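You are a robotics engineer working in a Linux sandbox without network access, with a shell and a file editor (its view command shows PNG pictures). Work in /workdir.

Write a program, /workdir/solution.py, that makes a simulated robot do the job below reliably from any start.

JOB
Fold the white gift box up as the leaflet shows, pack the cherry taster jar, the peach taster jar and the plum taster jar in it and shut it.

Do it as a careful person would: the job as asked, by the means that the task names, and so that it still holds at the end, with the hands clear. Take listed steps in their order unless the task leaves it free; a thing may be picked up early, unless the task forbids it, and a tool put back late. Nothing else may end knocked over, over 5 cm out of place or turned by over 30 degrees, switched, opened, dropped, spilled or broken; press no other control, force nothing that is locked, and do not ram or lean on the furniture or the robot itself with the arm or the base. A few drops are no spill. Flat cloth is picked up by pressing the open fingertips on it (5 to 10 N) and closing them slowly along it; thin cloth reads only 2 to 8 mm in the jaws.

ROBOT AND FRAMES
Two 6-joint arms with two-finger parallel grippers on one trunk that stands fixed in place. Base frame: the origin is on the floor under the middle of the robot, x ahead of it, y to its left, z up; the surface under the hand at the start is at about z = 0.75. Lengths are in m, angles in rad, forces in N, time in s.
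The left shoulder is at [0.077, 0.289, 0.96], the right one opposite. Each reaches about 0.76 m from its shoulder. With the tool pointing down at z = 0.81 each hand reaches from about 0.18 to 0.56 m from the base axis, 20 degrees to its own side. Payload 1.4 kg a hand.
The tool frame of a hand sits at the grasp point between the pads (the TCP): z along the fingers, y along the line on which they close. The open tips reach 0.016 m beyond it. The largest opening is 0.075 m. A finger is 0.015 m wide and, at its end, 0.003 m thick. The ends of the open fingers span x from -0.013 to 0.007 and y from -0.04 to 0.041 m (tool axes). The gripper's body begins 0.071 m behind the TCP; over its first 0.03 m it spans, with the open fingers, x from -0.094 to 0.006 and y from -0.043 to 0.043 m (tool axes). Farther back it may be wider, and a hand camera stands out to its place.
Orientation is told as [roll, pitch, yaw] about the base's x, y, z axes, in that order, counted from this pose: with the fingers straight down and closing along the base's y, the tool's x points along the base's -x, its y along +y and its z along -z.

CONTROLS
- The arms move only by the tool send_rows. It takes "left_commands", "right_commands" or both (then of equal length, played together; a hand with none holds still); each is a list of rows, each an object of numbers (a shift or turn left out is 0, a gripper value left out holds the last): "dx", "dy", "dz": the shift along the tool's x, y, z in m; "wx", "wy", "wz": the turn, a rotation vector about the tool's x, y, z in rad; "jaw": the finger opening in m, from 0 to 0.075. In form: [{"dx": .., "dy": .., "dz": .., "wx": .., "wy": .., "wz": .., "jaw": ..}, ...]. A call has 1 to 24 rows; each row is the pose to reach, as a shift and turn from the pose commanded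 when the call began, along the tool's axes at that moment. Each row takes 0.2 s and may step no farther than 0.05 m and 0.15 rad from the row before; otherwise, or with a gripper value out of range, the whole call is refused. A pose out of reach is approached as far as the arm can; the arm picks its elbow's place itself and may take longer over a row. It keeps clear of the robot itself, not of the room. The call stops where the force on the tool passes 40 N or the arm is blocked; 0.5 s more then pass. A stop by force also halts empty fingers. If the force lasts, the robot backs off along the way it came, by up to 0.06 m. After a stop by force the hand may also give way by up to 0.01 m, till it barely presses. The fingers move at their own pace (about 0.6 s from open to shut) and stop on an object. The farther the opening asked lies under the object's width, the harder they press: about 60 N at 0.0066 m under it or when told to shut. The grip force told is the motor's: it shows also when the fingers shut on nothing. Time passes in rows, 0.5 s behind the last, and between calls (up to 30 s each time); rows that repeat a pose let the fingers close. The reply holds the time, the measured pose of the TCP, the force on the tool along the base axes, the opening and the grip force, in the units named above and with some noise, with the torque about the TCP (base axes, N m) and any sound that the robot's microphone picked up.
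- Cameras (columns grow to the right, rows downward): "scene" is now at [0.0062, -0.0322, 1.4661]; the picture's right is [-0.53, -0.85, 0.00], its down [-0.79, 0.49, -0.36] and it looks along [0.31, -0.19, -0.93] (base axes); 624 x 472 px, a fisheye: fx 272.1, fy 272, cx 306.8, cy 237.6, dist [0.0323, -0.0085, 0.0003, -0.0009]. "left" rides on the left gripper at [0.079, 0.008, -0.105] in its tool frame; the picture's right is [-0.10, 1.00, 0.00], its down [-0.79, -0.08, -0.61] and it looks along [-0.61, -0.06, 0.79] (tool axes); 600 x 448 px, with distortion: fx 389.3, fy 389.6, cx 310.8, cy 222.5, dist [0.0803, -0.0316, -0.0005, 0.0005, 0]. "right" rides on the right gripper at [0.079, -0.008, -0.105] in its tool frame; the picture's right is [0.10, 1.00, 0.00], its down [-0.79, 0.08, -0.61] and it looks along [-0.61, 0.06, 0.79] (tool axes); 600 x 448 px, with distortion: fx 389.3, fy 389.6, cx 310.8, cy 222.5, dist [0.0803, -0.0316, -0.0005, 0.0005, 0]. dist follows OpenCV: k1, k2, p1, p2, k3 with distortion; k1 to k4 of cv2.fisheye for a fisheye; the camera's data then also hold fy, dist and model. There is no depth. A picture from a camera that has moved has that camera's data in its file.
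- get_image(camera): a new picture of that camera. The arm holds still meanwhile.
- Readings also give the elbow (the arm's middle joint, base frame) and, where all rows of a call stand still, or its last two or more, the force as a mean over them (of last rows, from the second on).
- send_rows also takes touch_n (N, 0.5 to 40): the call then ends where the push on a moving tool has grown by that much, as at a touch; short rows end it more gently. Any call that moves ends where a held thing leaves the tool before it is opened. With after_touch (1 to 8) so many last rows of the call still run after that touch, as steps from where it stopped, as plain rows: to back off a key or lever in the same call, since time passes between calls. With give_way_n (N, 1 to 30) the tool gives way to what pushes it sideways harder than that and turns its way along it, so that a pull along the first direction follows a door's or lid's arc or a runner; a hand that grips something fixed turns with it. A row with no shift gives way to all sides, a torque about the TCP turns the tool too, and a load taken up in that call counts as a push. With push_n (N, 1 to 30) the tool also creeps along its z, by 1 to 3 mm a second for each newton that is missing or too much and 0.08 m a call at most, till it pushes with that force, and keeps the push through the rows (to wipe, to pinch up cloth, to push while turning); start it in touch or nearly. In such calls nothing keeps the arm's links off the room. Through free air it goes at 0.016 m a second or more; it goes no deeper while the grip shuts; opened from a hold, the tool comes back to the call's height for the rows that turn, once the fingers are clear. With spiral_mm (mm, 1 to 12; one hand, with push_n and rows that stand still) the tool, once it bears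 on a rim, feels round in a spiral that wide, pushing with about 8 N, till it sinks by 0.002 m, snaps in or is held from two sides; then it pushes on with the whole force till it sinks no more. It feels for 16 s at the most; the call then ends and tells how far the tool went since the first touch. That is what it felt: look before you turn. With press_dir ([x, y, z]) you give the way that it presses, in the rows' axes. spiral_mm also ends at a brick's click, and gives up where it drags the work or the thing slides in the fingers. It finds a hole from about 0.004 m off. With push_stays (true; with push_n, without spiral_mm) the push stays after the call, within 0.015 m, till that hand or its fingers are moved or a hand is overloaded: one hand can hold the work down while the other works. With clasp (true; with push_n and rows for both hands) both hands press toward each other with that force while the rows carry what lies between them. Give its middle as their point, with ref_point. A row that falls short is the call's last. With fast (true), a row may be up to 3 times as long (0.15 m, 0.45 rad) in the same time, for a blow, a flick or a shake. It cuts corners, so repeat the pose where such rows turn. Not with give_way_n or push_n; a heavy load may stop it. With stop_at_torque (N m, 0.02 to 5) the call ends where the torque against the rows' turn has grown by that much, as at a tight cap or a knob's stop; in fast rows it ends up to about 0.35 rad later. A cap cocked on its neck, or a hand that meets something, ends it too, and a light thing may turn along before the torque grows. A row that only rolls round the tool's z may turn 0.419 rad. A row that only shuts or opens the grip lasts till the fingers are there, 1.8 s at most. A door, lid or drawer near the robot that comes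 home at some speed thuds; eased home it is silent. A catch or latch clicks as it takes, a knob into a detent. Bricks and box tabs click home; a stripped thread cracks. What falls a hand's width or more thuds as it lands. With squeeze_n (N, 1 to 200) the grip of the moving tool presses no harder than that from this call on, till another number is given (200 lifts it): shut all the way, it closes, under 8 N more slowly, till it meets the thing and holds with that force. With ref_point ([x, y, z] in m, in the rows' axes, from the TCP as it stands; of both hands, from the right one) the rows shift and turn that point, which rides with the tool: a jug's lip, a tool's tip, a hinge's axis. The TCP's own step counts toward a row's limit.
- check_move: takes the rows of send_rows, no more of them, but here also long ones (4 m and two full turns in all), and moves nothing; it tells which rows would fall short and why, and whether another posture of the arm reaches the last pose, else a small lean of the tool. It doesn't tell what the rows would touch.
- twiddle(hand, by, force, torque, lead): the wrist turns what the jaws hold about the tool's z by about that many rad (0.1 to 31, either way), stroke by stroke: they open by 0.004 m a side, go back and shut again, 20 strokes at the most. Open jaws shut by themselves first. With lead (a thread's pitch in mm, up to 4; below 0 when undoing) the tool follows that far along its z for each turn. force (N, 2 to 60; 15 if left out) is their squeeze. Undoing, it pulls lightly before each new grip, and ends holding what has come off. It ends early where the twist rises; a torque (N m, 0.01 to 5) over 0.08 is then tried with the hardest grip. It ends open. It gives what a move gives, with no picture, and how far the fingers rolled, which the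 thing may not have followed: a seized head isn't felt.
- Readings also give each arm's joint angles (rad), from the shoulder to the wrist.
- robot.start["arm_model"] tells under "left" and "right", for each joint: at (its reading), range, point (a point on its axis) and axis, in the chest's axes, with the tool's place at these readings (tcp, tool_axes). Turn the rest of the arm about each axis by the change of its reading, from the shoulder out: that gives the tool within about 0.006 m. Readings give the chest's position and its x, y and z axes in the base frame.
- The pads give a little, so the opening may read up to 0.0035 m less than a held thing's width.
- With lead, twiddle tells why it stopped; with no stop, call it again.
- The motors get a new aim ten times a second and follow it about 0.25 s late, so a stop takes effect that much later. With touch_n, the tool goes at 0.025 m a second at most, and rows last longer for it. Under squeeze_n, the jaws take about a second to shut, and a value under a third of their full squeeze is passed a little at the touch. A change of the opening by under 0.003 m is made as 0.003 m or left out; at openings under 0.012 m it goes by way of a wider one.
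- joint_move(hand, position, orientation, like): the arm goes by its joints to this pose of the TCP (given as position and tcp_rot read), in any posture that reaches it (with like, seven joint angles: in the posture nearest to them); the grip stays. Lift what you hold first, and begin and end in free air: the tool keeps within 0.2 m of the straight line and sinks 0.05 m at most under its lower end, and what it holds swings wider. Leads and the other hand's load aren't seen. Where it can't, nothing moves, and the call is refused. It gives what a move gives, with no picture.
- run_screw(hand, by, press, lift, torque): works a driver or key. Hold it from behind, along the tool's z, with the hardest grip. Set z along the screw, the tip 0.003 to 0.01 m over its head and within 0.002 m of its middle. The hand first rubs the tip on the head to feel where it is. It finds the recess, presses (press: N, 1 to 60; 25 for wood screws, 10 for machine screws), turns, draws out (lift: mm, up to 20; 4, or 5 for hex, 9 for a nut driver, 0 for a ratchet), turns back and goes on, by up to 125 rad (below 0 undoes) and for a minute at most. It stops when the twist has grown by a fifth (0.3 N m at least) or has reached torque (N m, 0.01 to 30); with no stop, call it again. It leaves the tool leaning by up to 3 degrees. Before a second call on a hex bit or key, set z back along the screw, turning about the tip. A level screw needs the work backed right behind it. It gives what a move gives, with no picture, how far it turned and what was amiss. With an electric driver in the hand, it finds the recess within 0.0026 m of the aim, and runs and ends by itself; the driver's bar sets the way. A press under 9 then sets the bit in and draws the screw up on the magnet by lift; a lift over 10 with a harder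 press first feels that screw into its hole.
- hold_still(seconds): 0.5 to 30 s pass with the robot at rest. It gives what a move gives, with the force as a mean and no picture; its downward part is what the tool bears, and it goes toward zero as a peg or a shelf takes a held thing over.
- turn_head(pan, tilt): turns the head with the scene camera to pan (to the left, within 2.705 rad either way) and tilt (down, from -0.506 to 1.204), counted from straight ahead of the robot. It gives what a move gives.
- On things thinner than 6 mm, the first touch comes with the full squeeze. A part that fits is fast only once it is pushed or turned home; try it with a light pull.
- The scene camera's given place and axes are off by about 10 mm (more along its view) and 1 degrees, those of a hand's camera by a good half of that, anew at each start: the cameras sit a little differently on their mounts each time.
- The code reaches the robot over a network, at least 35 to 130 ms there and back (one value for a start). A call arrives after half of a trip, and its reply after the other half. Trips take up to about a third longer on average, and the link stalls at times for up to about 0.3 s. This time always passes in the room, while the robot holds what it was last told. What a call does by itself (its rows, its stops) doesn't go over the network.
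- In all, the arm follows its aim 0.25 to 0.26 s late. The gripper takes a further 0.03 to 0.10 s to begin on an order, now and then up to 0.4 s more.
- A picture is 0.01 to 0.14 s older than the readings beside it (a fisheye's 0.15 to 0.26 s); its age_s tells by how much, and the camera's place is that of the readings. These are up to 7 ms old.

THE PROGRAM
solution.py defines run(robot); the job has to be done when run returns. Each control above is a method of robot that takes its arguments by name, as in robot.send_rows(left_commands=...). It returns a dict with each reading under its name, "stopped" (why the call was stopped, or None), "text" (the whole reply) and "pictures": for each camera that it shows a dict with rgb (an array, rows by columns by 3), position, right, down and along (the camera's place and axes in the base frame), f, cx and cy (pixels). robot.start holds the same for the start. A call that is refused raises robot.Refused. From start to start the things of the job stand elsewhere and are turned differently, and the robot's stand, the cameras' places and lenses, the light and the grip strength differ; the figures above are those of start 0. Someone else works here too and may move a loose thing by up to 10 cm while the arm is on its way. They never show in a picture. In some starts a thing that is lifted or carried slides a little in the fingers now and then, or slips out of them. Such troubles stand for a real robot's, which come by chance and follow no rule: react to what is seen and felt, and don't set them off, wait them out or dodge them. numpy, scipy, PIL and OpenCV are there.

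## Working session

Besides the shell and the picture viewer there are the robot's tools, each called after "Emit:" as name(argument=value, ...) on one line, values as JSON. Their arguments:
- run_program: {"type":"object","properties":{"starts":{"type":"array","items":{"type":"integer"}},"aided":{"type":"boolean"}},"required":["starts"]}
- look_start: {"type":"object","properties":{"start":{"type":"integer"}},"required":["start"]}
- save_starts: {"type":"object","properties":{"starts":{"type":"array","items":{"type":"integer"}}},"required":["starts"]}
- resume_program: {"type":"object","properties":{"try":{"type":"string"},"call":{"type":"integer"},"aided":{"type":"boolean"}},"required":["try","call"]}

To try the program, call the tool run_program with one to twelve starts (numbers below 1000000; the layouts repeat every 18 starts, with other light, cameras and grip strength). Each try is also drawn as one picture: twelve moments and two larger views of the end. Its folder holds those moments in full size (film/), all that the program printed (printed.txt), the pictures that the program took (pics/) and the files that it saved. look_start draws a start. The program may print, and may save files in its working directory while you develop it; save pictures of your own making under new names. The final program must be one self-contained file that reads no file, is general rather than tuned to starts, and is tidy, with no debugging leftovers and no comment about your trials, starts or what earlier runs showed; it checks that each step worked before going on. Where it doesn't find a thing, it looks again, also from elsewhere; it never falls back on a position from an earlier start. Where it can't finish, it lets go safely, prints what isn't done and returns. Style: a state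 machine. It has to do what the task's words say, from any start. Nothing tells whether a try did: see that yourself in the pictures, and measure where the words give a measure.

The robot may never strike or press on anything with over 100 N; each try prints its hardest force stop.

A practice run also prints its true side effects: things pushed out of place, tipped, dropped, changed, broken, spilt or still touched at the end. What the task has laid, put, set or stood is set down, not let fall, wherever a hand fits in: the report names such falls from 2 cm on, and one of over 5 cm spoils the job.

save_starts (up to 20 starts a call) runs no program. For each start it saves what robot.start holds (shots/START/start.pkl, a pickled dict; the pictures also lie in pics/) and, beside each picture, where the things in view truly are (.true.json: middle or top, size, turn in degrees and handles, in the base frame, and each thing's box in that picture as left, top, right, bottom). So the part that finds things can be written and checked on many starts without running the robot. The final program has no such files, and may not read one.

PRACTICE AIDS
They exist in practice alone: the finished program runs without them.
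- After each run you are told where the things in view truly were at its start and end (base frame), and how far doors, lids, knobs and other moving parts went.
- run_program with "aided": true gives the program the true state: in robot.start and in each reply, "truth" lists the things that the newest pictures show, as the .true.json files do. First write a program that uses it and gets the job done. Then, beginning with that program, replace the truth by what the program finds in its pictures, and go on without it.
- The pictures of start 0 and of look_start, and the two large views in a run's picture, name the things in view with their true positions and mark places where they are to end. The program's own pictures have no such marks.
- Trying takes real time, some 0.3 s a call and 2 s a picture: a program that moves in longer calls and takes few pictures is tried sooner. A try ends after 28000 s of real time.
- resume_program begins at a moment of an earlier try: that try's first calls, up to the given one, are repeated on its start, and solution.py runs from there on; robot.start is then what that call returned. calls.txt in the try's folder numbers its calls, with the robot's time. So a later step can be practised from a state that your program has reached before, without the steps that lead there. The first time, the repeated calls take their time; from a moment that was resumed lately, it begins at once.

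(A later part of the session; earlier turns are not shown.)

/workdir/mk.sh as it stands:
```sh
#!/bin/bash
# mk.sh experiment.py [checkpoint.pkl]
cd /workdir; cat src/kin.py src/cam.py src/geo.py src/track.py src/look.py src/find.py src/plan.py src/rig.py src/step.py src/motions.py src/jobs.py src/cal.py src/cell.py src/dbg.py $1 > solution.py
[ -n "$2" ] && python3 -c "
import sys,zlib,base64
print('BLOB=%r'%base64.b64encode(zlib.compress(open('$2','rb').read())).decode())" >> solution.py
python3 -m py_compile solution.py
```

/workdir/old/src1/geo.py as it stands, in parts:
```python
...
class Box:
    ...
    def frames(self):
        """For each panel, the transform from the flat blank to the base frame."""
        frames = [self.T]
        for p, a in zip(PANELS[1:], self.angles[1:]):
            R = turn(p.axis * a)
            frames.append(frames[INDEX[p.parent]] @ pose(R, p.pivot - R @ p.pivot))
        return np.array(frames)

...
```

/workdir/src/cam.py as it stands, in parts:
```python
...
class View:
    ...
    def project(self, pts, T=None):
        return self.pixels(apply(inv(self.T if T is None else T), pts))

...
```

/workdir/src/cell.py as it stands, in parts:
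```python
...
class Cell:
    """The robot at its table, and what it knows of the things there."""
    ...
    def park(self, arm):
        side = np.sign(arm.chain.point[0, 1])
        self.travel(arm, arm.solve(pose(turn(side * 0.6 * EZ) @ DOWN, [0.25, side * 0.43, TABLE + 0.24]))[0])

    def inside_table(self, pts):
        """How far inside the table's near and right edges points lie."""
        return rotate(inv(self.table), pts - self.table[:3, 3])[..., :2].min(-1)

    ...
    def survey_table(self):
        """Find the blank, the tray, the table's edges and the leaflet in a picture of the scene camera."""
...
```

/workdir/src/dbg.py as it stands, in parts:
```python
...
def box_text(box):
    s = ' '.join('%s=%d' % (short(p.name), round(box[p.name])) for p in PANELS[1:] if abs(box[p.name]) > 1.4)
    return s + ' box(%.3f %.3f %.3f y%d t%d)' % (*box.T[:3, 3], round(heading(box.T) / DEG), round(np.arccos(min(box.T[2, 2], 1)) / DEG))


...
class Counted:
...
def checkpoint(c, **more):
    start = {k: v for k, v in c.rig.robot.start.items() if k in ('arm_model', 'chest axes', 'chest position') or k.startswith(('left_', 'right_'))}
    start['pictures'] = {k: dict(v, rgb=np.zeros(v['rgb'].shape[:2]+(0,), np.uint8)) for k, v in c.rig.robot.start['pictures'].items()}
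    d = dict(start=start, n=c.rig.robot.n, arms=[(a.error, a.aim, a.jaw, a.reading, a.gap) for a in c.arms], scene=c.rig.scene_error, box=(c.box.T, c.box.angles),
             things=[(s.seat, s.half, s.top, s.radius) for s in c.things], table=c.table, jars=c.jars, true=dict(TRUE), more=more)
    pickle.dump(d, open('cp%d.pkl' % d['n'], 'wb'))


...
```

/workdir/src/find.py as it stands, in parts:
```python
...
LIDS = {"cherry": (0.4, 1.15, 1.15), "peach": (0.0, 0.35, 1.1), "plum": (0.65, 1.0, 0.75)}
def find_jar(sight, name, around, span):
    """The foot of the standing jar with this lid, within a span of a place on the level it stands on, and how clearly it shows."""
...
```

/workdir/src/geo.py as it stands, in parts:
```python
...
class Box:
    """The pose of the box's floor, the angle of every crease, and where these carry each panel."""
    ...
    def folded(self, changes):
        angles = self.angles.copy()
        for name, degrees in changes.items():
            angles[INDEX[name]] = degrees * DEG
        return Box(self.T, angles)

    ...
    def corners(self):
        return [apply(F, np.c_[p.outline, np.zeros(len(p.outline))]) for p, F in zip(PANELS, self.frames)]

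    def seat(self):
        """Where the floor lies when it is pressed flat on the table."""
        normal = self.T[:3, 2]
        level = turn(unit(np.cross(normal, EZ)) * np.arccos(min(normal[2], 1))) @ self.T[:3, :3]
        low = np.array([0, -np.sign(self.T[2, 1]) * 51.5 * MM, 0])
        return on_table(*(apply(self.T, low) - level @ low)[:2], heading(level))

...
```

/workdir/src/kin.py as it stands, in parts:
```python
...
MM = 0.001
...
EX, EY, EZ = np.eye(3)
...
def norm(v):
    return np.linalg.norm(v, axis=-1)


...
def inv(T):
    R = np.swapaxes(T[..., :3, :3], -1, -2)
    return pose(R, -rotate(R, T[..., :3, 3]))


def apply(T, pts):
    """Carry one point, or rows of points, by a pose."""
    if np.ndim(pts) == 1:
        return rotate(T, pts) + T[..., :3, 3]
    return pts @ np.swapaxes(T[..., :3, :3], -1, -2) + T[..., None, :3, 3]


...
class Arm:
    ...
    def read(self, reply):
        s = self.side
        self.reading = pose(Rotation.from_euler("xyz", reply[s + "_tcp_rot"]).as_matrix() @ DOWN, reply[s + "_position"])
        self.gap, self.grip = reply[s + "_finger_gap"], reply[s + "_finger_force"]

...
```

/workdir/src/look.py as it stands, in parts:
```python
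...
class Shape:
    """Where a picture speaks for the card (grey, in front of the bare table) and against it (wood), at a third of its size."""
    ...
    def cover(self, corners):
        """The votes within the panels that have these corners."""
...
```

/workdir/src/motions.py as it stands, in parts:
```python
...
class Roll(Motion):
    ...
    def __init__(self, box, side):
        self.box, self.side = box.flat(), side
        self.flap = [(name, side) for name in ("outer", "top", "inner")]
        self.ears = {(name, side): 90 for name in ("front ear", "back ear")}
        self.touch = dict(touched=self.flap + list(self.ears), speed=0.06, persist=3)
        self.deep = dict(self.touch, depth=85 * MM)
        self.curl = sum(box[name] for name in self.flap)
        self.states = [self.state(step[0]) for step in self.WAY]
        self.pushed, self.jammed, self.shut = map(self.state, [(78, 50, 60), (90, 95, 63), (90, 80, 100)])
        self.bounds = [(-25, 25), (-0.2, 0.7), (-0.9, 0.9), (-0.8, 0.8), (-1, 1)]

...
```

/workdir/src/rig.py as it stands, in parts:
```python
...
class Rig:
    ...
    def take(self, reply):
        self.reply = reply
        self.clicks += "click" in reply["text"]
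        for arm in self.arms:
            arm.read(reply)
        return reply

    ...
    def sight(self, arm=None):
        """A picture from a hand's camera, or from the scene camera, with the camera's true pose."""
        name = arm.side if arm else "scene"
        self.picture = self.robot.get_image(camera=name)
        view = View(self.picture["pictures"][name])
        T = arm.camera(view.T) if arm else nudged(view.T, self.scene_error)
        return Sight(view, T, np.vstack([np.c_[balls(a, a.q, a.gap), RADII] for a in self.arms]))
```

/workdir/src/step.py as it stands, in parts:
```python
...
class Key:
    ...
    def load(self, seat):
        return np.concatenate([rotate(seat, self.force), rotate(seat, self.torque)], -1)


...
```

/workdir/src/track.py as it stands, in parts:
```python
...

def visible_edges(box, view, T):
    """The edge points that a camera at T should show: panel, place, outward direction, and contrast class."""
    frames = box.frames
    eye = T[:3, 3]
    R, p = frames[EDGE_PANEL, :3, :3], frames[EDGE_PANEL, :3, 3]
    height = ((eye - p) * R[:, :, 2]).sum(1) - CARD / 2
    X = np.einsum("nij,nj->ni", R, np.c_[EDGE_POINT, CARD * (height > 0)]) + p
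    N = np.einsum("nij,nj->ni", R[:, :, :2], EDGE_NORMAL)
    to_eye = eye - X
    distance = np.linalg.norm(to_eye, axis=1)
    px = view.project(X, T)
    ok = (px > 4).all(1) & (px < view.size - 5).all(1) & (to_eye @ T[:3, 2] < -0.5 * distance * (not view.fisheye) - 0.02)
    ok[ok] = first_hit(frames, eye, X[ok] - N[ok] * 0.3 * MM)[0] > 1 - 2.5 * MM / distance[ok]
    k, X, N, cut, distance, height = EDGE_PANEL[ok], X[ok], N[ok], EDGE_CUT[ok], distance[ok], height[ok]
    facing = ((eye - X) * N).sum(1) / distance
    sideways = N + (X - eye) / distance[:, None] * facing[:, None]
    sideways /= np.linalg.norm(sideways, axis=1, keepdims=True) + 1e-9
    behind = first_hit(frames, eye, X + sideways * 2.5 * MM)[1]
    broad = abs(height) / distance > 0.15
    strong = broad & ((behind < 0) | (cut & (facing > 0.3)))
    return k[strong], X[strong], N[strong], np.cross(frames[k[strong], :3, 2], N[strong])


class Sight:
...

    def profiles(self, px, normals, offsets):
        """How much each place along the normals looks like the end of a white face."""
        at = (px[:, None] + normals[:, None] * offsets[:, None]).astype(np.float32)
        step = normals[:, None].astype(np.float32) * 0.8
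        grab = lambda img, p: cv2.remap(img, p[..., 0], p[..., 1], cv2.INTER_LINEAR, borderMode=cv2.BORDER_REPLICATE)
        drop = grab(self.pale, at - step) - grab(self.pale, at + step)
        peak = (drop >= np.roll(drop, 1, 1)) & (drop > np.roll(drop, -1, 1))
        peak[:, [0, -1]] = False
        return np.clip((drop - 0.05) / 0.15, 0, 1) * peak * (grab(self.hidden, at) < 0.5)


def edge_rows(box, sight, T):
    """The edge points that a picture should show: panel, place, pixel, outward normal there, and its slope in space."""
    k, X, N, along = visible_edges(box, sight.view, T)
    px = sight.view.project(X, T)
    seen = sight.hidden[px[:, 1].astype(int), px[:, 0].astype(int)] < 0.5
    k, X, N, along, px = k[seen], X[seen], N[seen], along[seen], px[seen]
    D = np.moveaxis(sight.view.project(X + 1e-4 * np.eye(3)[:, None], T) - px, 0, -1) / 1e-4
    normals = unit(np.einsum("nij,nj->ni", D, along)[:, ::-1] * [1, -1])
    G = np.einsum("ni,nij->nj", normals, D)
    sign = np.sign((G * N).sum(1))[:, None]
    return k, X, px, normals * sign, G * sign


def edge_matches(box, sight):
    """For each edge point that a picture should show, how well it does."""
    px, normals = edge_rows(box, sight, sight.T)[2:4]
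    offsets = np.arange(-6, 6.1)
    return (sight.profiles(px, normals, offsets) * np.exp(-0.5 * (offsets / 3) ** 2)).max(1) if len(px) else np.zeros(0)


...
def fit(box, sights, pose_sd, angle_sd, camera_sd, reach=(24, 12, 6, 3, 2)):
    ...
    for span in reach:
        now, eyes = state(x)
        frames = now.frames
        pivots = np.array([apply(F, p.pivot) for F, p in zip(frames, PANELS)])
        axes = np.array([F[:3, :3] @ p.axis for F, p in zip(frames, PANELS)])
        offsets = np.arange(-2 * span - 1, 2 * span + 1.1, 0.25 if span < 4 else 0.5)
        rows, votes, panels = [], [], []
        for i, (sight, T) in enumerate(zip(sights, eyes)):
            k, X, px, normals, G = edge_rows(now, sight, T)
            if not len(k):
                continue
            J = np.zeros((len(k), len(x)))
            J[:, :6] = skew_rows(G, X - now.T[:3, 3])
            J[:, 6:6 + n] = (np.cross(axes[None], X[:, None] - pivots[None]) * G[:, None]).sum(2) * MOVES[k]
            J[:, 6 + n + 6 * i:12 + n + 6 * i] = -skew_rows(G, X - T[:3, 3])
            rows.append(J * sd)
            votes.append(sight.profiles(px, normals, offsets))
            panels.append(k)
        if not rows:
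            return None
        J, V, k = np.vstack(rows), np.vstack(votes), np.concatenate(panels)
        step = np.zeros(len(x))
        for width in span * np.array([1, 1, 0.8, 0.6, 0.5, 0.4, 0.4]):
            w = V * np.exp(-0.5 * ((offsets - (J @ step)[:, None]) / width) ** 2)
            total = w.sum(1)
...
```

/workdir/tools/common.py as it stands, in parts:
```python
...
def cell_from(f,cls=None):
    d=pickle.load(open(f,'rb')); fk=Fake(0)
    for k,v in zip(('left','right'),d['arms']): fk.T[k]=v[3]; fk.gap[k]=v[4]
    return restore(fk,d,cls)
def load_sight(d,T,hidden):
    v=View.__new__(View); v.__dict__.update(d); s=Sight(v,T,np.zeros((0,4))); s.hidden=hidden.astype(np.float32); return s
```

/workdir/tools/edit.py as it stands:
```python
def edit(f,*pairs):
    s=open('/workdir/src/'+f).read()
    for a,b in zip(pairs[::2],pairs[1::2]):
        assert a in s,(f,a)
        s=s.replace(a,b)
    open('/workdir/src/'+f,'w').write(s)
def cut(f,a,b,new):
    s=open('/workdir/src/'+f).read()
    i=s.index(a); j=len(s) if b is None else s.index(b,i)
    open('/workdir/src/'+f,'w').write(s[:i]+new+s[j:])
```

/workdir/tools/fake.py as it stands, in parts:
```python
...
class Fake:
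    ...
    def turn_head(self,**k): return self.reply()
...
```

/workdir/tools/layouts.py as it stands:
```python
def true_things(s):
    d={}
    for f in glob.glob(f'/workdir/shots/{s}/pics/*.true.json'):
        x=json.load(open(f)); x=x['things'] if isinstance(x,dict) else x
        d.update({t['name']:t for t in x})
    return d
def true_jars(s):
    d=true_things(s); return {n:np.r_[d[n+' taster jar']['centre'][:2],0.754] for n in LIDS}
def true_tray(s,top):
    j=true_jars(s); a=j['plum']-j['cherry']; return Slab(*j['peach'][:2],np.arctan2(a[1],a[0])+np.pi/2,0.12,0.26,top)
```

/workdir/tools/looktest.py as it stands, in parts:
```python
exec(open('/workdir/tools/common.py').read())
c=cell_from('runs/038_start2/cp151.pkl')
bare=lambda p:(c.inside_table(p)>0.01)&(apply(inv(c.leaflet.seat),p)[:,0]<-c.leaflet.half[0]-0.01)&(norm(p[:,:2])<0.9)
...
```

View /workdir/view/a.png

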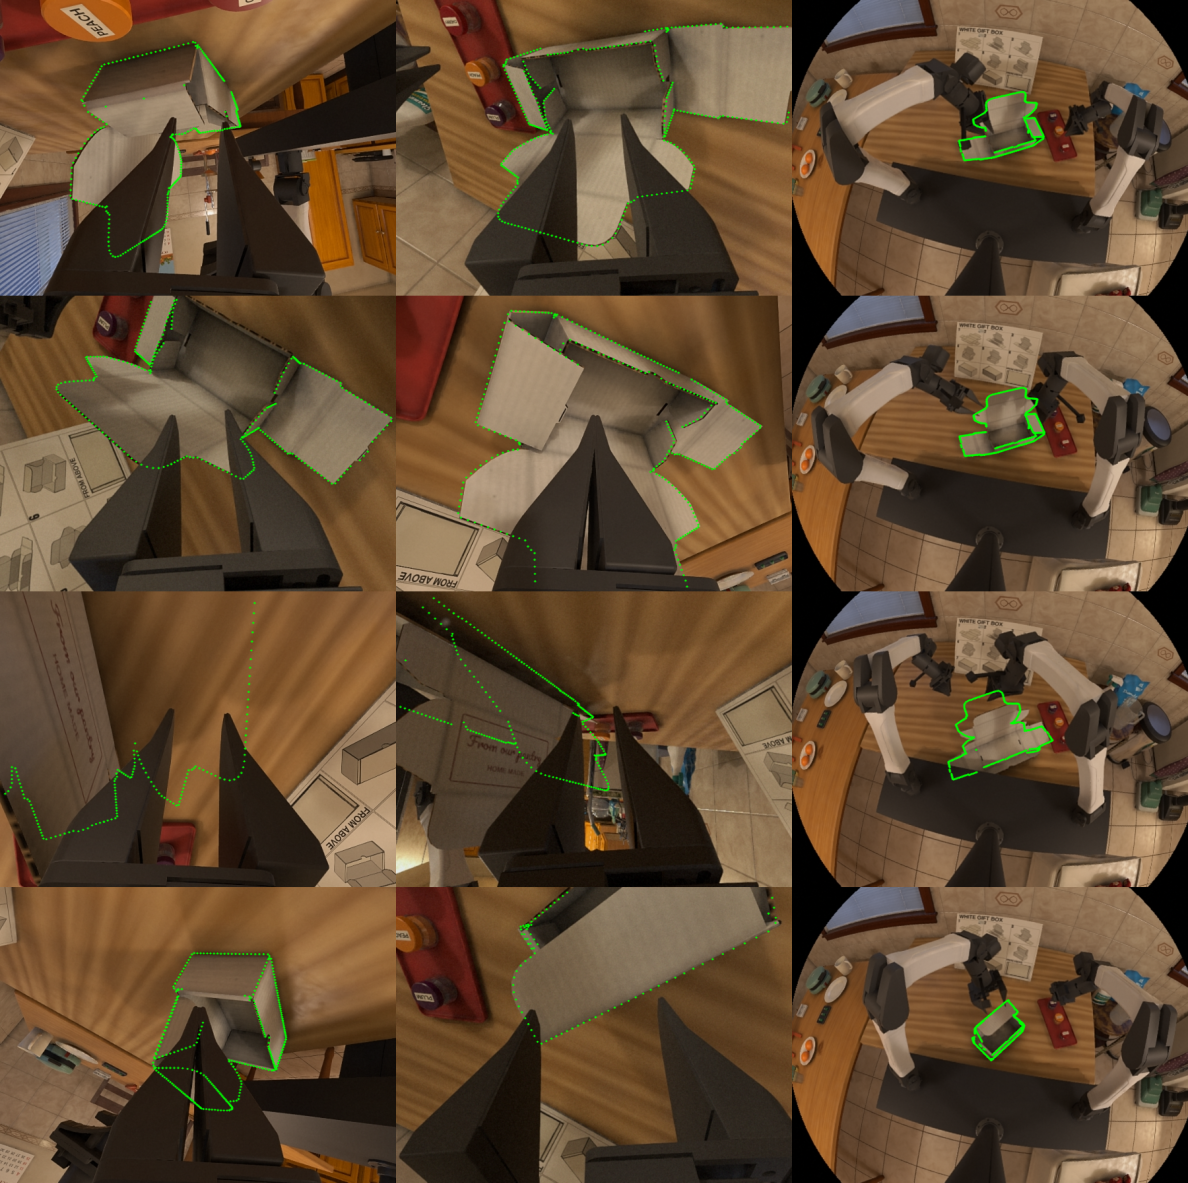

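```bash
cd /workdir; cat > /tmp/v.py <<'E'
exec(open('/workdir/tools/common.py').read())
c=cell_from('runs/038_start2/cp151.pkl')
bare=lambda p:(c.inside_table(p)>0.01)&(apply(inv(c.leaflet.seat),p)[:,0]<-c.leaflet.half[0]-0.01)&(norm(p[:,:2])<0.9)
np.set_printoptions(precision=0,linewidth=250)
for f,name in (('053_start2/look407',('front ear',-1)),('053_start2/look417','front'),('042_start2/look355',('front ear',1)),('047_start2/look290',('back ear',1))):
    d=pickle.load(open(f'runs/{f}.pkl','rb')); b=Box(*d['fit']); shapes=[Shape(load_sight(*s),bare) for s in d['sights']]
    A=np.arange(0,141,7); rows=[]
    for a in A:
        bb=b.folded({name:a}); ms=[edge_matches(bb,s.sight) for s in shapes]
        rows.append([sum(s.cover(np.vstack(bb.corners())) for s in shapes),sum((m-0.3).sum() for m in ms),sum((m-0.6).sum() for m in ms)])
    rows=np.array(rows); rows-=rows.max(0); print(f,name,b[name]); print(np.vstack([A,rows.T]).astype(int))
E
python3 /tmp/v.py
```

```text
053_start2/look407 ('front ear', -1) 87.47215840542411
[[  0   7  14  21  28  35  42  49  56  63  70  77  84  91  98 105 112 119 126 133 140]
 [ -3   0   0   0   0   0   0   0   0   0   0   0   0   0   0   0   0   0   0   0   0]
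 [-27  -6  -8  -9 -10  -9  -9  -8  -9  -7  -6  -4  -2   0  -5  -6  -6  -7  -6  -6  -6]
 [-24  -9 -10 -11 -12 -11 -11 -10 -10 -10  -8  -6  -3   0  -5  -5  -6  -6  -5  -4  -7]]
053_start2/look417 front 87.16329587086928
[[   0    7   14   21   28   35   42   49   56   63   70   77   84   91   98  105  112  119  126  133  140]
 [-499 -495 -485 -473 -450 -425 -383 -335 -275 -194 -120  -50  -21   -3   -3   -3    0    0    0    0   -1]
 [-118 -119 -120 -121 -122 -122 -121 -120 -110 -101  -56  -68  -24    0  -27  -37  -16  -16  -17  -10   -4]
 [ -90  -90  -91  -93  -96  -98  -98  -97  -90  -70  -25  -34    0    0  -16  -47  -40  -52  -53  -39  -19]]
042_start2/look355 ('front ear', 1) 87.90435430957432
[[  0   7  14  21  28  35  42  49  56  63  70  77  84  91  98 105 112 119 126 133 140]
 [-36 -34 -30 -28 -27 -23 -18 -12  -8  -4   0   0   0   0   0   0   0   0   0   0   0]
 [-27 -21 -15 -12 -13 -12 -10 -10  -9  -8  -4  -3  -1   0  -2  -6  -7  -8 -10 -11 -10]
 [-39 -25 -25 -21 -18 -18 -13 -12 -11  -8  -5  -4  -1   0  -2  -6  -9 -11 -12 -13 -11]]
047_start2/look290 ('back ear', 1) 93.4460763447929
[[  0   7  14  21  28  35  42  49  56  63  70  77  84  91  98 105 112 119 126 133 140]
 [ -2  -2  -6  -8 -10 -11 -10 -11 -10  -9  -8  -7  -5  -3   0   0  -5 -10 -14 -20 -21]
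 [ -4  -6 -10 -11 -13 -14 -14 -14 -13 -13 -13 -10  -8   0   0  -8 -11 -13 -14 -14 -14]
 [ -2  -3  -7 -11 -12 -13 -13 -13 -12 -12 -12 -10  -8   0  -1  -9 -12 -15 -17 -16 -17]]
```

```bash
cd /workdir; python3 - <<'E'
exec(open('tools/edit.py').read())
edit('track.py','''def visible_edges(box, view, T):
    """The edge points that a camera at T should show: panel, place, outward direction, and contrast class."""''','''def visible_edges(box, view, T):
    """The edge points that a camera at T should show: panel, place, outward and lengthwise direction, and if the ground is darker."""''',
'''    broad = abs(height) / distance > 0.15
    strong = broad & ((behind < 0) | (cut & (facing > 0.3)))
    return k[strong], X[strong], N[strong], np.cross(frames[k[strong], :3, 2], N[strong])''','''    strong = (abs(height) / distance > 0.15) & ((behind < 0) | (cut & (facing > 0.3)))
    return [v[strong | cut] for v in (k, X, N, np.cross(frames[k, :3, 2], N), strong)]''',
'''    def profiles(self, px, normals, offsets):
        """How much each place along the normals looks like the end of a white face."""''','''    def profiles(self, px, normals, offsets, strong):
        """How much each place along the normals looks like the end of a white face, or like any edge where none is expected to be strong."""''',
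'''        peak = (drop >= np''','''        drop[~strong] = abs(drop[~strong])
        peak = (drop >= np''',
'''    k, X, N, along = visible_edges(box, sight.view, T)
    px = sight.view.project(X, T)
    seen = sight.hidden[px[:, 1].astype(int), px[:, 0].astype(int)] < 0.5
    k, X, N, along, px = k[seen], X[seen], N[seen], along[seen], px[seen]
''','''    k, X, N, along, strong = visible_edges(box, sight.view, T)
    px = sight.view.project(X, T)
    seen = (sight.hidden[px[:, 1].astype(int), px[:, 0].astype(int)] < 0.5) & (strong | faint)
    k, X, N, along, strong, px = (v[seen] for v in (k, X, N, along, strong, px))
''','def edge_rows(box, sight, T):','def edge_rows(box, sight, T, faint=False):','return k, X, px, normals * sign, G * sign','return k, X, px, normals * sign, G * sign, strong',
'k, X, px, normals, G = edge_rows(now','k, X, px, normals, G, strong = edge_rows(now','sight.profiles(px, normals, offsets))','sight.profiles(px, normals, offsets, strong))',
'''    px, normals = edge_rows(box, sight, sight.T)[2:4]''','''    _, _, px, normals, _, strong = edge_rows(box, sight, sight.T, faint=True)''','(sight.profiles(px, normals, offsets) *','(sight.profiles(px, normals, offsets, strong) *')
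E
sed -i 's/(m-0.6)/(m-0.45)/' /tmp/v.py; python3 /tmp/v.py
```

```text
053_start2/look407 ('front ear', -1) 87.47215840542411
[[  0   7  14  21  28  35  42  49  56  63  70  77  84  91  98 105 112 119 126 133 140]
 [ -3   0   0   0   0   0   0   0   0   0   0   0   0   0   0   0   0   0   0   0   0]
 [-26 -19 -20 -23 -24 -23 -23 -24 -24 -22 -16 -12  -3   0 -11 -14 -20 -21 -25 -25 -23]
 [-22 -16 -16 -19 -21 -20 -20 -21 -22 -20 -16 -12  -3   0 -11 -14 -19 -20 -24 -23 -22]]
053_start2/look417 front 87.16329587086928
[[   0    7   14   21   28   35   42   49   56   63   70   77   84   91   98  105  112  119  126  133  140]
 [-499 -495 -485 -473 -450 -425 -383 -335 -275 -194 -120  -50  -21   -3   -3   -3    0    0    0    0   -1]
 [-147 -151 -155 -157 -158 -157 -152 -151 -143 -117  -68  -56  -19    0  -51  -66  -44  -49  -49  -47  -50]
 [-125 -129 -133 -136 -137 -137 -133 -133 -126 -101  -59  -45   -9    0  -42  -61  -45  -54  -55  -51  -53]]
042_start2/look355 ('front ear', 1) 87.90435430957432
[[  0   7  14  21  28  35  42  49  56  63  70  77  84  91  98 105 112 119 126 133 140]
 [-36 -34 -30 -28 -27 -23 -18 -12  -8  -4   0   0   0   0   0   0   0   0   0   0   0]
 [-44 -33 -27 -27 -27 -24 -21 -20 -20 -19 -16 -11   0   0  -6 -15 -20 -22 -30 -32 -30]
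 [-44 -33 -28 -27 -25 -23 -19 -18 -18 -17 -15 -10   0   0  -7 -17 -22 -25 -32 -35 -33]]
047_start2/look290 ('back ear', 1) 93.4460763447929
[[  0   7  14  21  28  35  42  49  56  63  70  77  84  91  98 105 112 119 126 133 140]
 [ -2  -2  -6  -8 -10 -11 -10 -11 -10  -9  -8  -7  -5  -3   0   0  -5 -10 -14 -20 -21]
 [-10  -9 -16 -22 -23 -24 -24 -23 -22 -21 -20 -16 -11   0  -1 -11 -15 -19 -23 -14 -17]
 [-10  -8 -16 -22 -23 -23 -23 -22 -21 -20 -19 -15 -10   0  -2 -11 -16 -21 -24 -17 -20]]
```

```bash
cd /workdir; ls runs | head -60 | tr '\n' ' '; python3 - <<'E'
exec(open('/workdir/tools/common.py').read()); exec(open('/workdir/tools/layouts.py').read())
print([k for k in true_things(8) if 'gift' not in k])
E
ls tools; ls runs/0{05,06,07,08,09,10}*/ | head -80 | tr '\n' ' '
```

```text
002_start1 003_start1 004_start16 005_start16 006_start16 007_start14 008_start10 009_start14 010_start1 011_start1 012_start1 013_start1 014_start15 015_start14 016_start14 017_start15 018_start15 019_start15 020_start1 020_start14 020_start15 020_start2 021_start15 022_start2 022_start7 022_start8 023_start0 023_start6 023_start9 024_start2 024_start4 025_start2 026_start2 027_start2 028_start2 029_start2 030_start2 031_start2 032_start2 033_start2 034_start2 035_start2 036_start2 037_start2 038_start2 039_start2 040_start2 041_start2 042_start2 043_start2 044_start2 045_start2 046_start2 047_start2 048_start2 049_start2 050_start2 051_start2 052_start2 053_start2 ['cherry taster jar', 'peach taster jar', 'plum taster jar']
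cal1.py
cal2.py
cal3.py
cal4.py
cal5.py
cal6.py
cal7.py
common.py
edit.py
fake.py
layouts.py
looktest.py
montage.py
outline.py
plan_view.py
scan.py
t1.py
t10.py
t11.py
t12.py
t13.py
t14.py
t2.py
t3.py
t4.py
t5.py
t6.py
t7.py
t8.py
t9.py
runs/005_start16/: calls.txt film film.png log.json pics printed.txt solution.py  runs/006_start16/: calls.txt film film.png log.json pics printed.txt solution.py  runs/007_start14/: calls.txt film film.png pics printed.txt solution.py  runs/008_start10/: calls.txt film film.png pics printed.txt solution.py  runs/009_start14/: calls.txt film film.png pics printed.txt solution.py  runs/010_start1/: calls.txt film film.png log.pkl pics printed.txt solution.py 
```

```bash
cd /workdir; cat > exp/e45.py <<'E'
def run(robot):
    t0=time.time()
    c=Cell(Counted(robot)); rig=c.rig; L,R=c.arms
    rig.take(rig.robot.turn_head(pan=0.15,tilt=1.2))
    for a in (R,L): c.park(a)
    s,c.box=c.survey_table()
    out=[]
    for n in LIDS:
        score,c.jars[n]=find_jar(s,n,c.tray.seat[:3,3]+4*MM*EZ,0.16); out.append(round(float(score),2))
    print(box_text(c.box),out,'%.0f %.0f'%(t0%10000,time.time()%10000))
    checkpoint(c)
E
./mk.sh exp/e45.py
```

```text
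(no output)
```

Emit:
run_program(starts=[0,1,2,3,4,5,6,7,8,9,10,11])

```text
start 0: the program ran to its end; ended at 6 s after 4 calls; force stops 0; side effects: none; picture: runs/072_start0/film.png
truly, at the start (base frame, m): white gift box middle [0.439, 0.144, 0.751], turned 48.0 degrees; cherry taster jar middle [0.357, -0.165, 0.773], turned -96.0 degrees; white gift box inside top [0.437, 0.146, 0.753], turned 48.0 degrees; peach taster jar middle [0.437, -0.173, 0.773], turned -96.0 degrees; plum taster jar middle [0.517, -0.181, 0.773], turned -96.0 degrees; white gift box left back ear middle [0.304, 0.114, 0.751], turned to 0.0 degrees (shut 90.0, open 0.0); white gift box left outer wall middle [0.357, 0.051, 0.751], turned to -0.0 degrees (shut 90.0, open 0.0); white gift box left lid wing middle [0.249, 0.175, 0.751], turned to 0.0 degrees (shut 90.0, open 0.0); taster jar tray middle [0.437, -0.173, 0.755], turned -96.0 degrees; white gift box left wall top middle [0.334, 0.026, 0.751], turned to -0.0 degrees (shut 90.0, open 0.0); white gift box back wall middle [0.378, 0.199, 0.751], turned to -0.0 degrees (shut 90.0, open 0.0); white gift box left inner wall middle [0.312, 0.002, 0.751], turned to -0.0 degrees (shut 90.0, open 0.0); white gift box lid middle [0.319, 0.252, 0.751], turned to -0.0 degrees (shut 90.0, open 0.0); white gift box left front ear middle [0.424, 0.006, 0.751], turned to -0.0 degrees (shut 90.0, open 0.0); white gift box front wall middle [0.5, 0.089, 0.751], turned to 0.0 degrees (shut 90.0, open 0.0); white gift box tuck flap middle [0.262, 0.303, 0.751], turned to -0.0 degrees (shut 90.0, open 0.0)
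truly, at the end (base frame, m): white gift box middle [0.439, 0.144, 0.751], turned 48.0 degrees; cherry taster jar middle [0.357, -0.165, 0.773], turned -96.0 degrees; white gift box inside top [0.437, 0.146, 0.753], turned 48.0 degrees; peach taster jar middle [0.437, -0.173, 0.773], turned -96.0 degrees; plum taster jar middle [0.517, -0.181, 0.773], turned -96.0 degrees; white gift box tuck flap middle [0.262, 0.303, 0.751], turned to -0.0 degrees (shut 90.0, open 0.0); white gift box right lid wing middle [0.388, 0.33, 0.751], turned to 0.0 degrees (shut 90.0, open 0.0); white gift box lid middle [0.319, 0.252, 0.751], turned to -0.0 degrees (shut 90.0, open 0.0); white gift box right back ear middle [0.455, 0.281, 0.751], turned to 0.0 degrees (shut 90.0, open 0.0); white gift box left lid wing middle [0.249, 0.175, 0.751], turned to 0.0 degrees (shut 90.0, open 0.0); white gift box back wall middle [0.378, 0.199, 0.751], turned to -0.0 degrees (shut 90.0, open 0.0); taster jar tray middle [0.437, -0.173, 0.755], turned -96.0 degrees; white gift box left back ear middle [0.304, 0.114, 0.751], turned to 0.0 degrees (shut 90.0, open 0.0); white gift box right outer wall middle [0.522, 0.236, 0.751], turned to -0.0 degrees (shut 90.0, open 0.0); white gift box right wall top middle [0.545, 0.261, 0.751], turned to -0.0 degrees (shut 90.0, open 0.0); white gift box right inner wall middle [0.567, 0.286, 0.751], turned to -0.0 degrees (shut 90.0, open 0.0)
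truly, parts that move: white gift box left back ear turns from 90 (shut) to 0 (open) degrees: 0 at the start, 0 to 0 on the way, 0 at the end; white gift box left outer wall turns from 90 (shut) to 0 (open) degrees: -0 at the start, -0 to -0 on the way, -0 at the end; white gift box left lid wing turns from 90 (shut) to 0 (open) degrees: 0 at the start, 0 to 0 on the way, 0 at the end; white gift box left wall top turns from 90 (shut) to 0 (open) degrees: -0 at the start, -0 to -0 on the way, -0 at the end; white gift box back wall turns from 90 (shut) to 0 (open) degrees: -0 at the start, -0 to -0 on the way, -0 at the end; white gift box left inner wall turns from 90 (shut) to 0 (open) degrees: -0 at the start, -0 to -0 on the way, -0 at the end; white gift box lid turns from 90 (shut) to 0 (open) degrees: -0 at the start, -0 to -0 on the way, -0 at the end; white gift box left front ear turns from 90 (shut) to 0 (open) degrees: -0 at the start, -0 to -0 on the way, -0 at the end
 box(0.418 0.160 0.750 y47 t0) [1.38, 0.65, 1.09] 9144 9181

start 1: the program ran to its end; ended at 6 s after 4 calls; force stops 0; side effects: none; picture: runs/072_start1/film.png
truly, at the start (base frame, m): white gift box middle [0.388, 0.21, 0.751], turned -102.0 degrees; cherry taster jar middle [0.422, -0.252, 0.773], turned 51.0 degrees; white gift box inside top [0.392, 0.209, 0.753], turned -102.0 degrees; peach taster jar middle [0.359, -0.202, 0.773], turned 51.0 degrees; plum taster jar middle [0.297, -0.152, 0.773], turned 51.0 degrees; white gift box front wall middle [0.308, 0.226, 0.751], turned to 0.0 degrees (shut 90.0, open 0.0); white gift box right front ear middle [0.286, 0.116, 0.751], turned to -0.0 degrees (shut 90.0, open 0.0); white gift box right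 outer wall middle [0.363, 0.088, 0.751], turned to -0.0 degrees (shut 90.0, open 0.0); white gift box back wall middle [0.468, 0.193, 0.751], turned to -0.0 degrees (shut 90.0, open 0.0); white gift box right wall top middle [0.356, 0.055, 0.751], turned to -0.0 degrees (shut 90.0, open 0.0); white gift box right back ear middle [0.444, 0.083, 0.751], turned to 0.0 degrees (shut 90.0, open 0.0); white gift box left front ear middle [0.332, 0.336, 0.751], turned to -0.0 degrees (shut 90.0, open 0.0); white gift box left outer wall middle [0.413, 0.331, 0.751], turned to -0.0 degrees (shut 90.0, open 0.0); white gift box right inner wall middle [0.349, 0.023, 0.751], turned to -0.0 degrees (shut 90.0, open 0.0); taster jar tray middle [0.359, -0.202, 0.755], turned 51.0 degrees; white gift box left back ear middle [0.489, 0.303, 0.751], turned to 0.0 degrees (shut 90.0, open 0.0)
truly, at the end (base frame, m): white gift box middle [0.388, 0.21, 0.751], turned -102.0 degrees; cherry taster jar middle [0.422, -0.252, 0.773], turned 51.0 degrees; white gift box inside top [0.392, 0.209, 0.753], turned -102.0 degrees; peach taster jar middle [0.359, -0.202, 0.773], turned 51.0 degrees; plum taster jar middle [0.297, -0.152, 0.773], turned 51.0 degrees; white gift box left front ear middle [0.332, 0.336, 0.751], turned to -0.0 degrees (shut 90.0, open 0.0); white gift box left inner wall middle [0.426, 0.396, 0.751], turned to -0.0 degrees (shut 90.0, open 0.0); white gift box left wall top middle [0.42, 0.364, 0.751], turned to -0.0 degrees (shut 90.0, open 0.0); white gift box left outer wall middle [0.413, 0.331, 0.751], turned to -0.0 degrees (shut 90.0, open 0.0); white gift box front wall middle [0.308, 0.226, 0.751], turned to 0.0 degrees (shut 90.0, open 0.0); taster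 jar tray middle [0.359, -0.202, 0.755], turned 51.0 degrees; white gift box left back ear middle [0.489, 0.303, 0.751], turned to 0.0 degrees (shut 90.0, open 0.0); white gift box right front ear middle [0.286, 0.116, 0.751], turned to -0.0 degrees (shut 90.0, open 0.0); white gift box back wall middle [0.468, 0.193, 0.751], turned to -0.0 degrees (shut 90.0, open 0.0); white gift box left lid wing middle [0.568, 0.279, 0.751], turned to 0.0 degrees (shut 90.0, open 0.0); white gift box right outer wall middle [0.363, 0.088, 0.751], turned to -0.0 degrees (shut 90.0, open 0.0)
truly, parts that move: white gift box front wall turns from 90 (shut) to 0 (open) degrees: 0 at the start, 0 to 0 on the way, 0 at the end; white gift box right front ear turns from 90 (shut) to 0 (open) degrees: -0 at the start, -0 to -0 on the way, -0 at the end; white gift box right outer wall turns from 90 (shut) to 0 (open) degrees: -0 at the start, -0 to -0 on the way, -0 at the end; white gift box back wall turns from 90 (shut) to 0 (open) degrees: -0 at the start, -0 to -0 on the way, -0 at the end; white gift box right wall top turns from 90 (shut) to 0 (open) degrees: -0 at the start, -0 to -0 on the way, -0 at the end; white gift box right back ear turns from 90 (shut) to 0 (open) degrees: 0 at the start, 0 to 0 on the way, 0 at the end; white gift box left front ear turns from 90 (shut) to 0 (open) degrees: -0 at the start, -0 to -0 on the way, -0 at the end; white gift box left outer wall turns from 90 (shut) to 0 (open) degrees: -0 at the start, -0 to -0 on the way, -0 at the end
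 box(0.358 0.196 0.750 y-102 t0) [1.24, 0.54, 1.42] 9192 9229

start 2: the program ran to its end; ended at 6 s after 4 calls; force stops 0; side effects: none; picture: runs/072_start2/film.png
truly, at the start (base frame, m): white gift box middle [0.389, 0.171, 0.751], turned -64.0 degrees; cherry taster jar middle [0.385, -0.25, 0.773], turned -68.0 degrees; white gift box inside top [0.393, 0.173, 0.753], turned -64.0 degrees; peach taster jar middle [0.459, -0.22, 0.773], turned -68.0 degrees; plum taster jar middle [0.533, -0.189, 0.773], turned -68.0 degrees; white gift box front wall middle [0.315, 0.136, 0.751], turned to 0.0 degrees (shut 90.0, open 0.0); white gift box right front ear middle [0.365, 0.035, 0.751], turned to -0.0 degrees (shut 90.0, open 0.0); white gift box left front ear middle [0.267, 0.238, 0.751], turned to -0.0 degrees (shut 90.0, open 0.0); white gift box right outer wall middle [0.443, 0.06, 0.751], turned to -0.0 degrees (shut 90.0, open 0.0); white gift box left outer wall middle [0.335, 0.283, 0.751], turned to -0.0 degrees (shut 90.0, open 0.0); white gift box back wall middle [0.463, 0.207, 0.751], turned to -0.0 degrees (shut 90.0, open 0.0); white gift box right wall top middle [0.458, 0.029, 0.751], turned to -0.0 degrees (shut 90.0, open 0.0); white gift box left wall top middle [0.32, 0.313, 0.751], turned to -0.0 degrees (shut 90.0, open 0.0); white gift box right back ear middle [0.51, 0.105, 0.751], turned to 0.0 degrees (shut 90.0, open 0.0); white gift box right inner wall middle [0.472, 0.0, 0.751], turned to -0.0 degrees (shut 90.0, open 0.0); white gift box left back ear middle [0.412, 0.308, 0.751], turned to 0.0 degrees (shut 90.0, open 0.0)
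truly, at the end (base frame, m): white gift box middle [0.389, 0.171, 0.751], turned -64.0 degrees; cherry taster jar middle [0.385, -0.25, 0.773], turned -68.0 degrees; white gift box inside top [0.393, 0.173, 0.753], turned -64.0 degrees; peach taster jar middle [0.459, -0.22, 0.773], turned -68.0 degrees; plum taster jar middle [0.533, -0.189, 0.773], turned -68.0 degrees; white gift box left inner wall middle [0.306, 0.343, 0.751], turned to -0.0 degrees (shut 90.0, open 0.0); white gift box left wall top middle [0.32, 0.313, 0.751], turned to -0.0 degrees (shut 90.0, open 0.0); white gift box left outer wall middle [0.335, 0.283, 0.751], turned to -0.0 degrees (shut 90.0, open 0.0); white gift box left front ear middle [0.267, 0.238, 0.751], turned to -0.0 degrees (shut 90.0, open 0.0); white gift box left back ear middle [0.412, 0.308, 0.751], turned to 0.0 degrees (shut 90.0, open 0.0); white gift box left lid wing middle [0.49, 0.336, 0.751], turned to 0.0 degrees (shut 90.0, open 0.0); white gift box front wall middle [0.315, 0.136, 0.751], turned to 0.0 degrees (shut 90.0, open 0.0); white gift box back wall middle [0.463, 0.207, 0.751], turned to -0.0 degrees (shut 90.0, open 0.0); taster jar tray middle [0.459, -0.22, 0.755], turned -68.0 degrees; white gift box lid middle [0.535, 0.242, 0.751], turned to -0.0 degrees (shut 90.0, open 0.0); white gift box tuck flap middle [0.604, 0.275, 0.751], turned to -0.0 degrees (shut 90.0, open 0.0)
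truly, parts that move: white gift box front wall turns from 90 (shut) to 0 (open) degrees: 0 at the start, 0 to 0 on the way, 0 at the end; white gift box right front ear turns from 90 (shut) to 0 (open) degrees: -0 at the start, -0 to -0 on the way, -0 at the end; white gift box left front ear turns from 90 (shut) to 0 (open) degrees: -0 at the start, -0 to -0 on the way, -0 at the end; white gift box right outer wall turns from 90 (shut) to 0 (open) degrees: -0 at the start, -0 to -0 on the way, -0 at the end; white gift box left outer wall turns from 90 (shut) to 0 (open) degrees: -0 at the start, -0 to -0 on the way, -0 at the end; white gift box back wall turns from 90 (shut) to 0 (open) degrees: -0 at the start, -0 to -0 on the way, -0 at the end; white gift box right wall top turns from 90 (shut) to 0 (open) degrees: -0 at the start, -0 to -0 on the way, -0 at the end; white gift box left wall top turns from 90 (shut) to 0 (open) degrees: -0 at the start, -0 to -0 on the way, -0 at the end
 box(0.390 0.176 0.750 y-65 t0) [1.41, 0.53, 1.04] 9230 9263

start 3: the program ran to its end; ended at 5 s after 4 calls; force stops 0; side effects: none; picture: runs/072_start3/film.png
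truly, at the start (base frame, m): white gift box middle [0.393, 0.142, 0.751], turned -56.0 degrees; cherry taster jar middle [0.543, -0.19, 0.773], turned 86.0 degrees; white gift box inside top [0.396, 0.145, 0.753], turned -56.0 degrees; peach taster jar middle [0.463, -0.185, 0.773], turned 86.0 degrees; plum taster jar middle [0.383, -0.18, 0.773], turned 86.0 degrees; white gift box front wall middle [0.325, 0.097, 0.751], turned to 0.0 degrees (shut 90.0, open 0.0); white gift box left front ear middle [0.263, 0.19, 0.751], turned to -0.0 degrees (shut 90.0, open 0.0); white gift box left outer wall middle [0.324, 0.245, 0.751], turned to -0.0 degrees (shut 90.0, open 0.0); white gift box left wall top middle [0.305, 0.273, 0.751], turned to -0.0 degrees (shut 90.0, open 0.0); white gift box left inner wall middle [0.286, 0.3, 0.751], turned to -0.0 degrees (shut 90.0, open 0.0); white gift box right front ear middle [0.389, 0.004, 0.751], turned to -0.0 degrees (shut 90.0, open 0.0); white gift box back wall middle [0.461, 0.188, 0.751], turned to -0.0 degrees (shut 90.0, open 0.0); white gift box left back ear middle [0.397, 0.281, 0.751], turned to 0.0 degrees (shut 90.0, open 0.0); white gift box right outer wall middle [0.462, 0.04, 0.751], turned to -0.0 degrees (shut 90.0, open 0.0); white gift box right wall top middle [0.481, 0.012, 0.751], turned to -0.0 degrees (shut 90.0, open 0.0); white gift box right back ear middle [0.523, 0.094, 0.751], turned to 0.0 degrees (shut 90.0, open 0.0)
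truly, at the end (base frame, m): white gift box middle [0.393, 0.142, 0.751], turned -56.0 degrees; cherry taster jar middle [0.543, -0.19, 0.773], turned 86.0 degrees; white gift box inside top [0.396, 0.145, 0.753], turned -56.0 degrees; peach taster jar middle [0.463, -0.185, 0.773], turned 86.0 degrees; plum taster jar middle [0.383, -0.18, 0.773], turned 86.0 degrees; white gift box left inner wall middle [0.286, 0.3, 0.751], turned to -0.0 degrees (shut 90.0, open 0.0); white gift box left wall top middle [0.305, 0.273, 0.751], turned to -0.0 degrees (shut 90.0, open 0.0); white gift box left outer wall middle [0.324, 0.245, 0.751], turned to -0.0 degrees (shut 90.0, open 0.0); white gift box left back ear middle [0.397, 0.281, 0.751], turned to 0.0 degrees (shut 90.0, open 0.0); white gift box left front ear middle [0.263, 0.19, 0.751], turned to -0.0 degrees (shut 90.0, open 0.0); white gift box left lid wing middle [0.469, 0.32, 0.751], turned to 0.0 degrees (shut 90.0, open 0.0); white gift box back wall middle [0.461, 0.188, 0.751], turned to -0.0 degrees (shut 90.0, open 0.0); taster jar tray middle [0.463, -0.185, 0.755], turned 86.0 degrees; white gift box lid middle [0.528, 0.233, 0.751], turned to -0.0 degrees (shut 90.0, open 0.0); white gift box front wall middle [0.325, 0.097, 0.751], turned to 0.0 degrees (shut 90.0, open 0.0); white gift box tuck flap middle [0.591, 0.276, 0.751], turned to -0.0 degrees (shut 90.0, open 0.0)
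truly, parts that move: white gift box front wall turns from 90 (shut) to 0 (open) degrees: 0 at the start, 0 to 0 on the way, 0 at the end; white gift box left front ear turns from 90 (shut) to 0 (open) degrees: -0 at the start, -0 to -0 on the way, -0 at the end; white gift box left outer wall turns from 90 (shut) to 0 (open) degrees: -0 at the start, -0 to -0 on the way, -0 at the end; white gift box left wall top turns from 90 (shut) to 0 (open) degrees: -0 at the start, -0 to -0 on the way, -0 at the end; white gift box left inner wall turns from 90 (shut) to 0 (open) degrees: -0 at the start, -0 to -0 on the way, -0 at the end; white gift box right front ear turns from 90 (shut) to 0 (open) degrees: -0 at the start, -0 to -0 on the way, -0 at the end; white gift box back wall turns from 90 (shut) to 0 (open) degrees: -0 at the start, -0 to -0 on the way, -0 at the end; white gift box left back ear turns from 90 (shut) to 0 (open) degrees: 0 at the start, 0 to 0 on the way, 0 at the end
 box(0.402 0.144 0.750 y-55 t0) [0.93, 0.53, 1.25] 9142 9174

start 4: the program ran to its end; ended at 7 s after 4 calls; force stops 0; side effects: none; picture: runs/072_start4/film.png
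truly, at the start (base frame, m): white gift box middle [0.408, 0.2, 0.751], turned -83.0 degrees; cherry taster jar middle [0.442, -0.189, 0.773], turned 154.0 degrees; white gift box inside top [0.412, 0.201, 0.753], turned -83.0 degrees; peach taster jar middle [0.408, -0.261, 0.773], turned 154.0 degrees; plum taster jar middle [0.373, -0.333, 0.773], turned 154.0 degrees; white gift box right front ear middle [0.342, 0.079, 0.751], turned to -0.0 degrees (shut 90.0, open 0.0); white gift box front wall middle [0.327, 0.19, 0.751], turned to 0.0 degrees (shut 90.0, open 0.0); white gift box right outer wall middle [0.423, 0.077, 0.751], turned to -0.0 degrees (shut 90.0, open 0.0); white gift box right wall top middle [0.427, 0.044, 0.751], turned to -0.0 degrees (shut 90.0, open 0.0); taster jar tray middle [0.408, -0.261, 0.755], turned 154.0 degrees; white gift box right inner wall middle [0.431, 0.011, 0.751], turned to -0.0 degrees (shut 90.0, open 0.0); white gift box left front ear middle [0.314, 0.302, 0.751], turned to -0.0 degrees (shut 90.0, open 0.0); white gift box right back ear middle [0.502, 0.099, 0.751], turned to 0.0 degrees (shut 90.0, open 0.0); white gift box back wall middle [0.49, 0.21, 0.751], turned to -0.0 degrees (shut 90.0, open 0.0); white gift box left outer wall middle [0.393, 0.323, 0.751], turned to -0.0 degrees (shut 90.0, open 0.0); white gift box left wall top middle [0.389, 0.357, 0.751], turned to -0.0 degrees (shut 90.0, open 0.0)
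truly, at the end (base frame, m): white gift box middle [0.408, 0.2, 0.751], turned -83.0 degrees; cherry taster jar middle [0.442, -0.189, 0.773], turned 154.0 degrees; white gift box inside top [0.412, 0.201, 0.753], turned -83.0 degrees; peach taster jar middle [0.408, -0.261, 0.773], turned 154.0 degrees; plum taster jar middle [0.373, -0.333, 0.773], turned 154.0 degrees; white gift box left inner wall middle [0.385, 0.39, 0.751], turned to -0.0 degrees (shut 90.0, open 0.0); white gift box left front ear middle [0.314, 0.302, 0.751], turned to -0.0 degrees (shut 90.0, open 0.0); white gift box left wall top middle [0.389, 0.357, 0.751], turned to -0.0 degrees (shut 90.0, open 0.0); white gift box left outer wall middle [0.393, 0.323, 0.751], turned to -0.0 degrees (shut 90.0, open 0.0); taster jar tray middle [0.408, -0.261, 0.755], turned 154.0 degrees; white gift box left back ear middle [0.474, 0.322, 0.751], turned to 0.0 degrees (shut 90.0, open 0.0); white gift box front wall middle [0.327, 0.19, 0.751], turned to 0.0 degrees (shut 90.0, open 0.0); white gift box left lid wing middle [0.557, 0.324, 0.751], turned to 0.0 degrees (shut 90.0, open 0.0); white gift box back wall middle [0.49, 0.21, 0.751], turned to -0.0 degrees (shut 90.0, open 0.0); white gift box right front ear middle [0.342, 0.079, 0.751], turned to -0.0 degrees (shut 90.0, open 0.0)
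truly, parts that move: white gift box right front ear turns from 90 (shut) to 0 (open) degrees: -0 at the start, -0 to -0 on the way, -0 at the end; white gift box front wall turns from 90 (shut) to 0 (open) degrees: 0 at the start, 0 to 0 on the way, 0 at the end; white gift box right outer wall turns from 90 (shut) to 0 (open) degrees: -0 at the start, -0 to -0 on the way, -0 at the end; white gift box right wall top turns from 90 (shut) to 0 (open) degrees: -0 at the start, -0 to -0 on the way, -0 at the end; white gift box right inner wall turns from 90 (shut) to 0 (open) degrees: -0 at the start, -0 to -0 on the way, -0 at the end; white gift box left front ear turns from 90 (shut) to 0 (open) degrees: -0 at the start, -0 to -0 on the way, -0 at the end; white gift box right back ear turns from 90 (shut) to 0 (open) degrees: 0 at the start, 0 to 0 on the way, 0 at the end; white gift box back wall turns from 90 (shut) to 0 (open) degrees: -0 at the start, -0 to -0 on the way, -0 at the end
 box(0.402 0.200 0.750 y-82 t0) [1.31, 0.73, 1.21] 9191 9229

start 5: the program ran to its end; ended at 6 s after 4 calls; force stops 0; side effects: none; picture: runs/072_start5/film.png
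truly, at the start (base frame, m): white gift box middle [0.33, 0.211, 0.751], turned -83.0 degrees; cherry taster jar middle [0.422, -0.318, 0.773], turned -15.0 degrees; white gift box inside top [0.334, 0.212, 0.753], turned -83.0 degrees; peach taster jar middle [0.443, -0.24, 0.773], turned -15.0 degrees; plum taster jar middle [0.464, -0.163, 0.773], turned -15.0 degrees; white gift box front wall middle [0.249, 0.202, 0.751], turned to 0.0 degrees (shut 90.0, open 0.0); white gift box right front ear middle [0.263, 0.091, 0.751], turned to -0.0 degrees (shut 90.0, open 0.0); white gift box right outer wall middle [0.344, 0.088, 0.751], turned to -0.0 degrees (shut 90.0, open 0.0); white gift box right wall top middle [0.348, 0.055, 0.751], turned to -0.0 degrees (shut 90.0, open 0.0); white gift box back wall middle [0.412, 0.221, 0.751], turned to -0.0 degrees (shut 90.0, open 0.0); white gift box right back ear middle [0.423, 0.109, 0.751], turned to 0.0 degrees (shut 90.0, open 0.0); white gift box right inner wall middle [0.352, 0.022, 0.751], turned to -0.0 degrees (shut 90.0, open 0.0); white gift box left front ear middle [0.238, 0.314, 0.751], turned to -0.0 degrees (shut 90.0, open 0.0); white gift box left outer wall middle [0.316, 0.335, 0.751], turned to -0.0 degrees (shut 90.0, open 0.0); white gift box left back ear middle [0.398, 0.332, 0.751], turned to 0.0 degrees (shut 90.0, open 0.0); white gift box right lid wing middle [0.504, 0.126, 0.751], turned to 0.0 degrees (shut 90.0, open 0.0)
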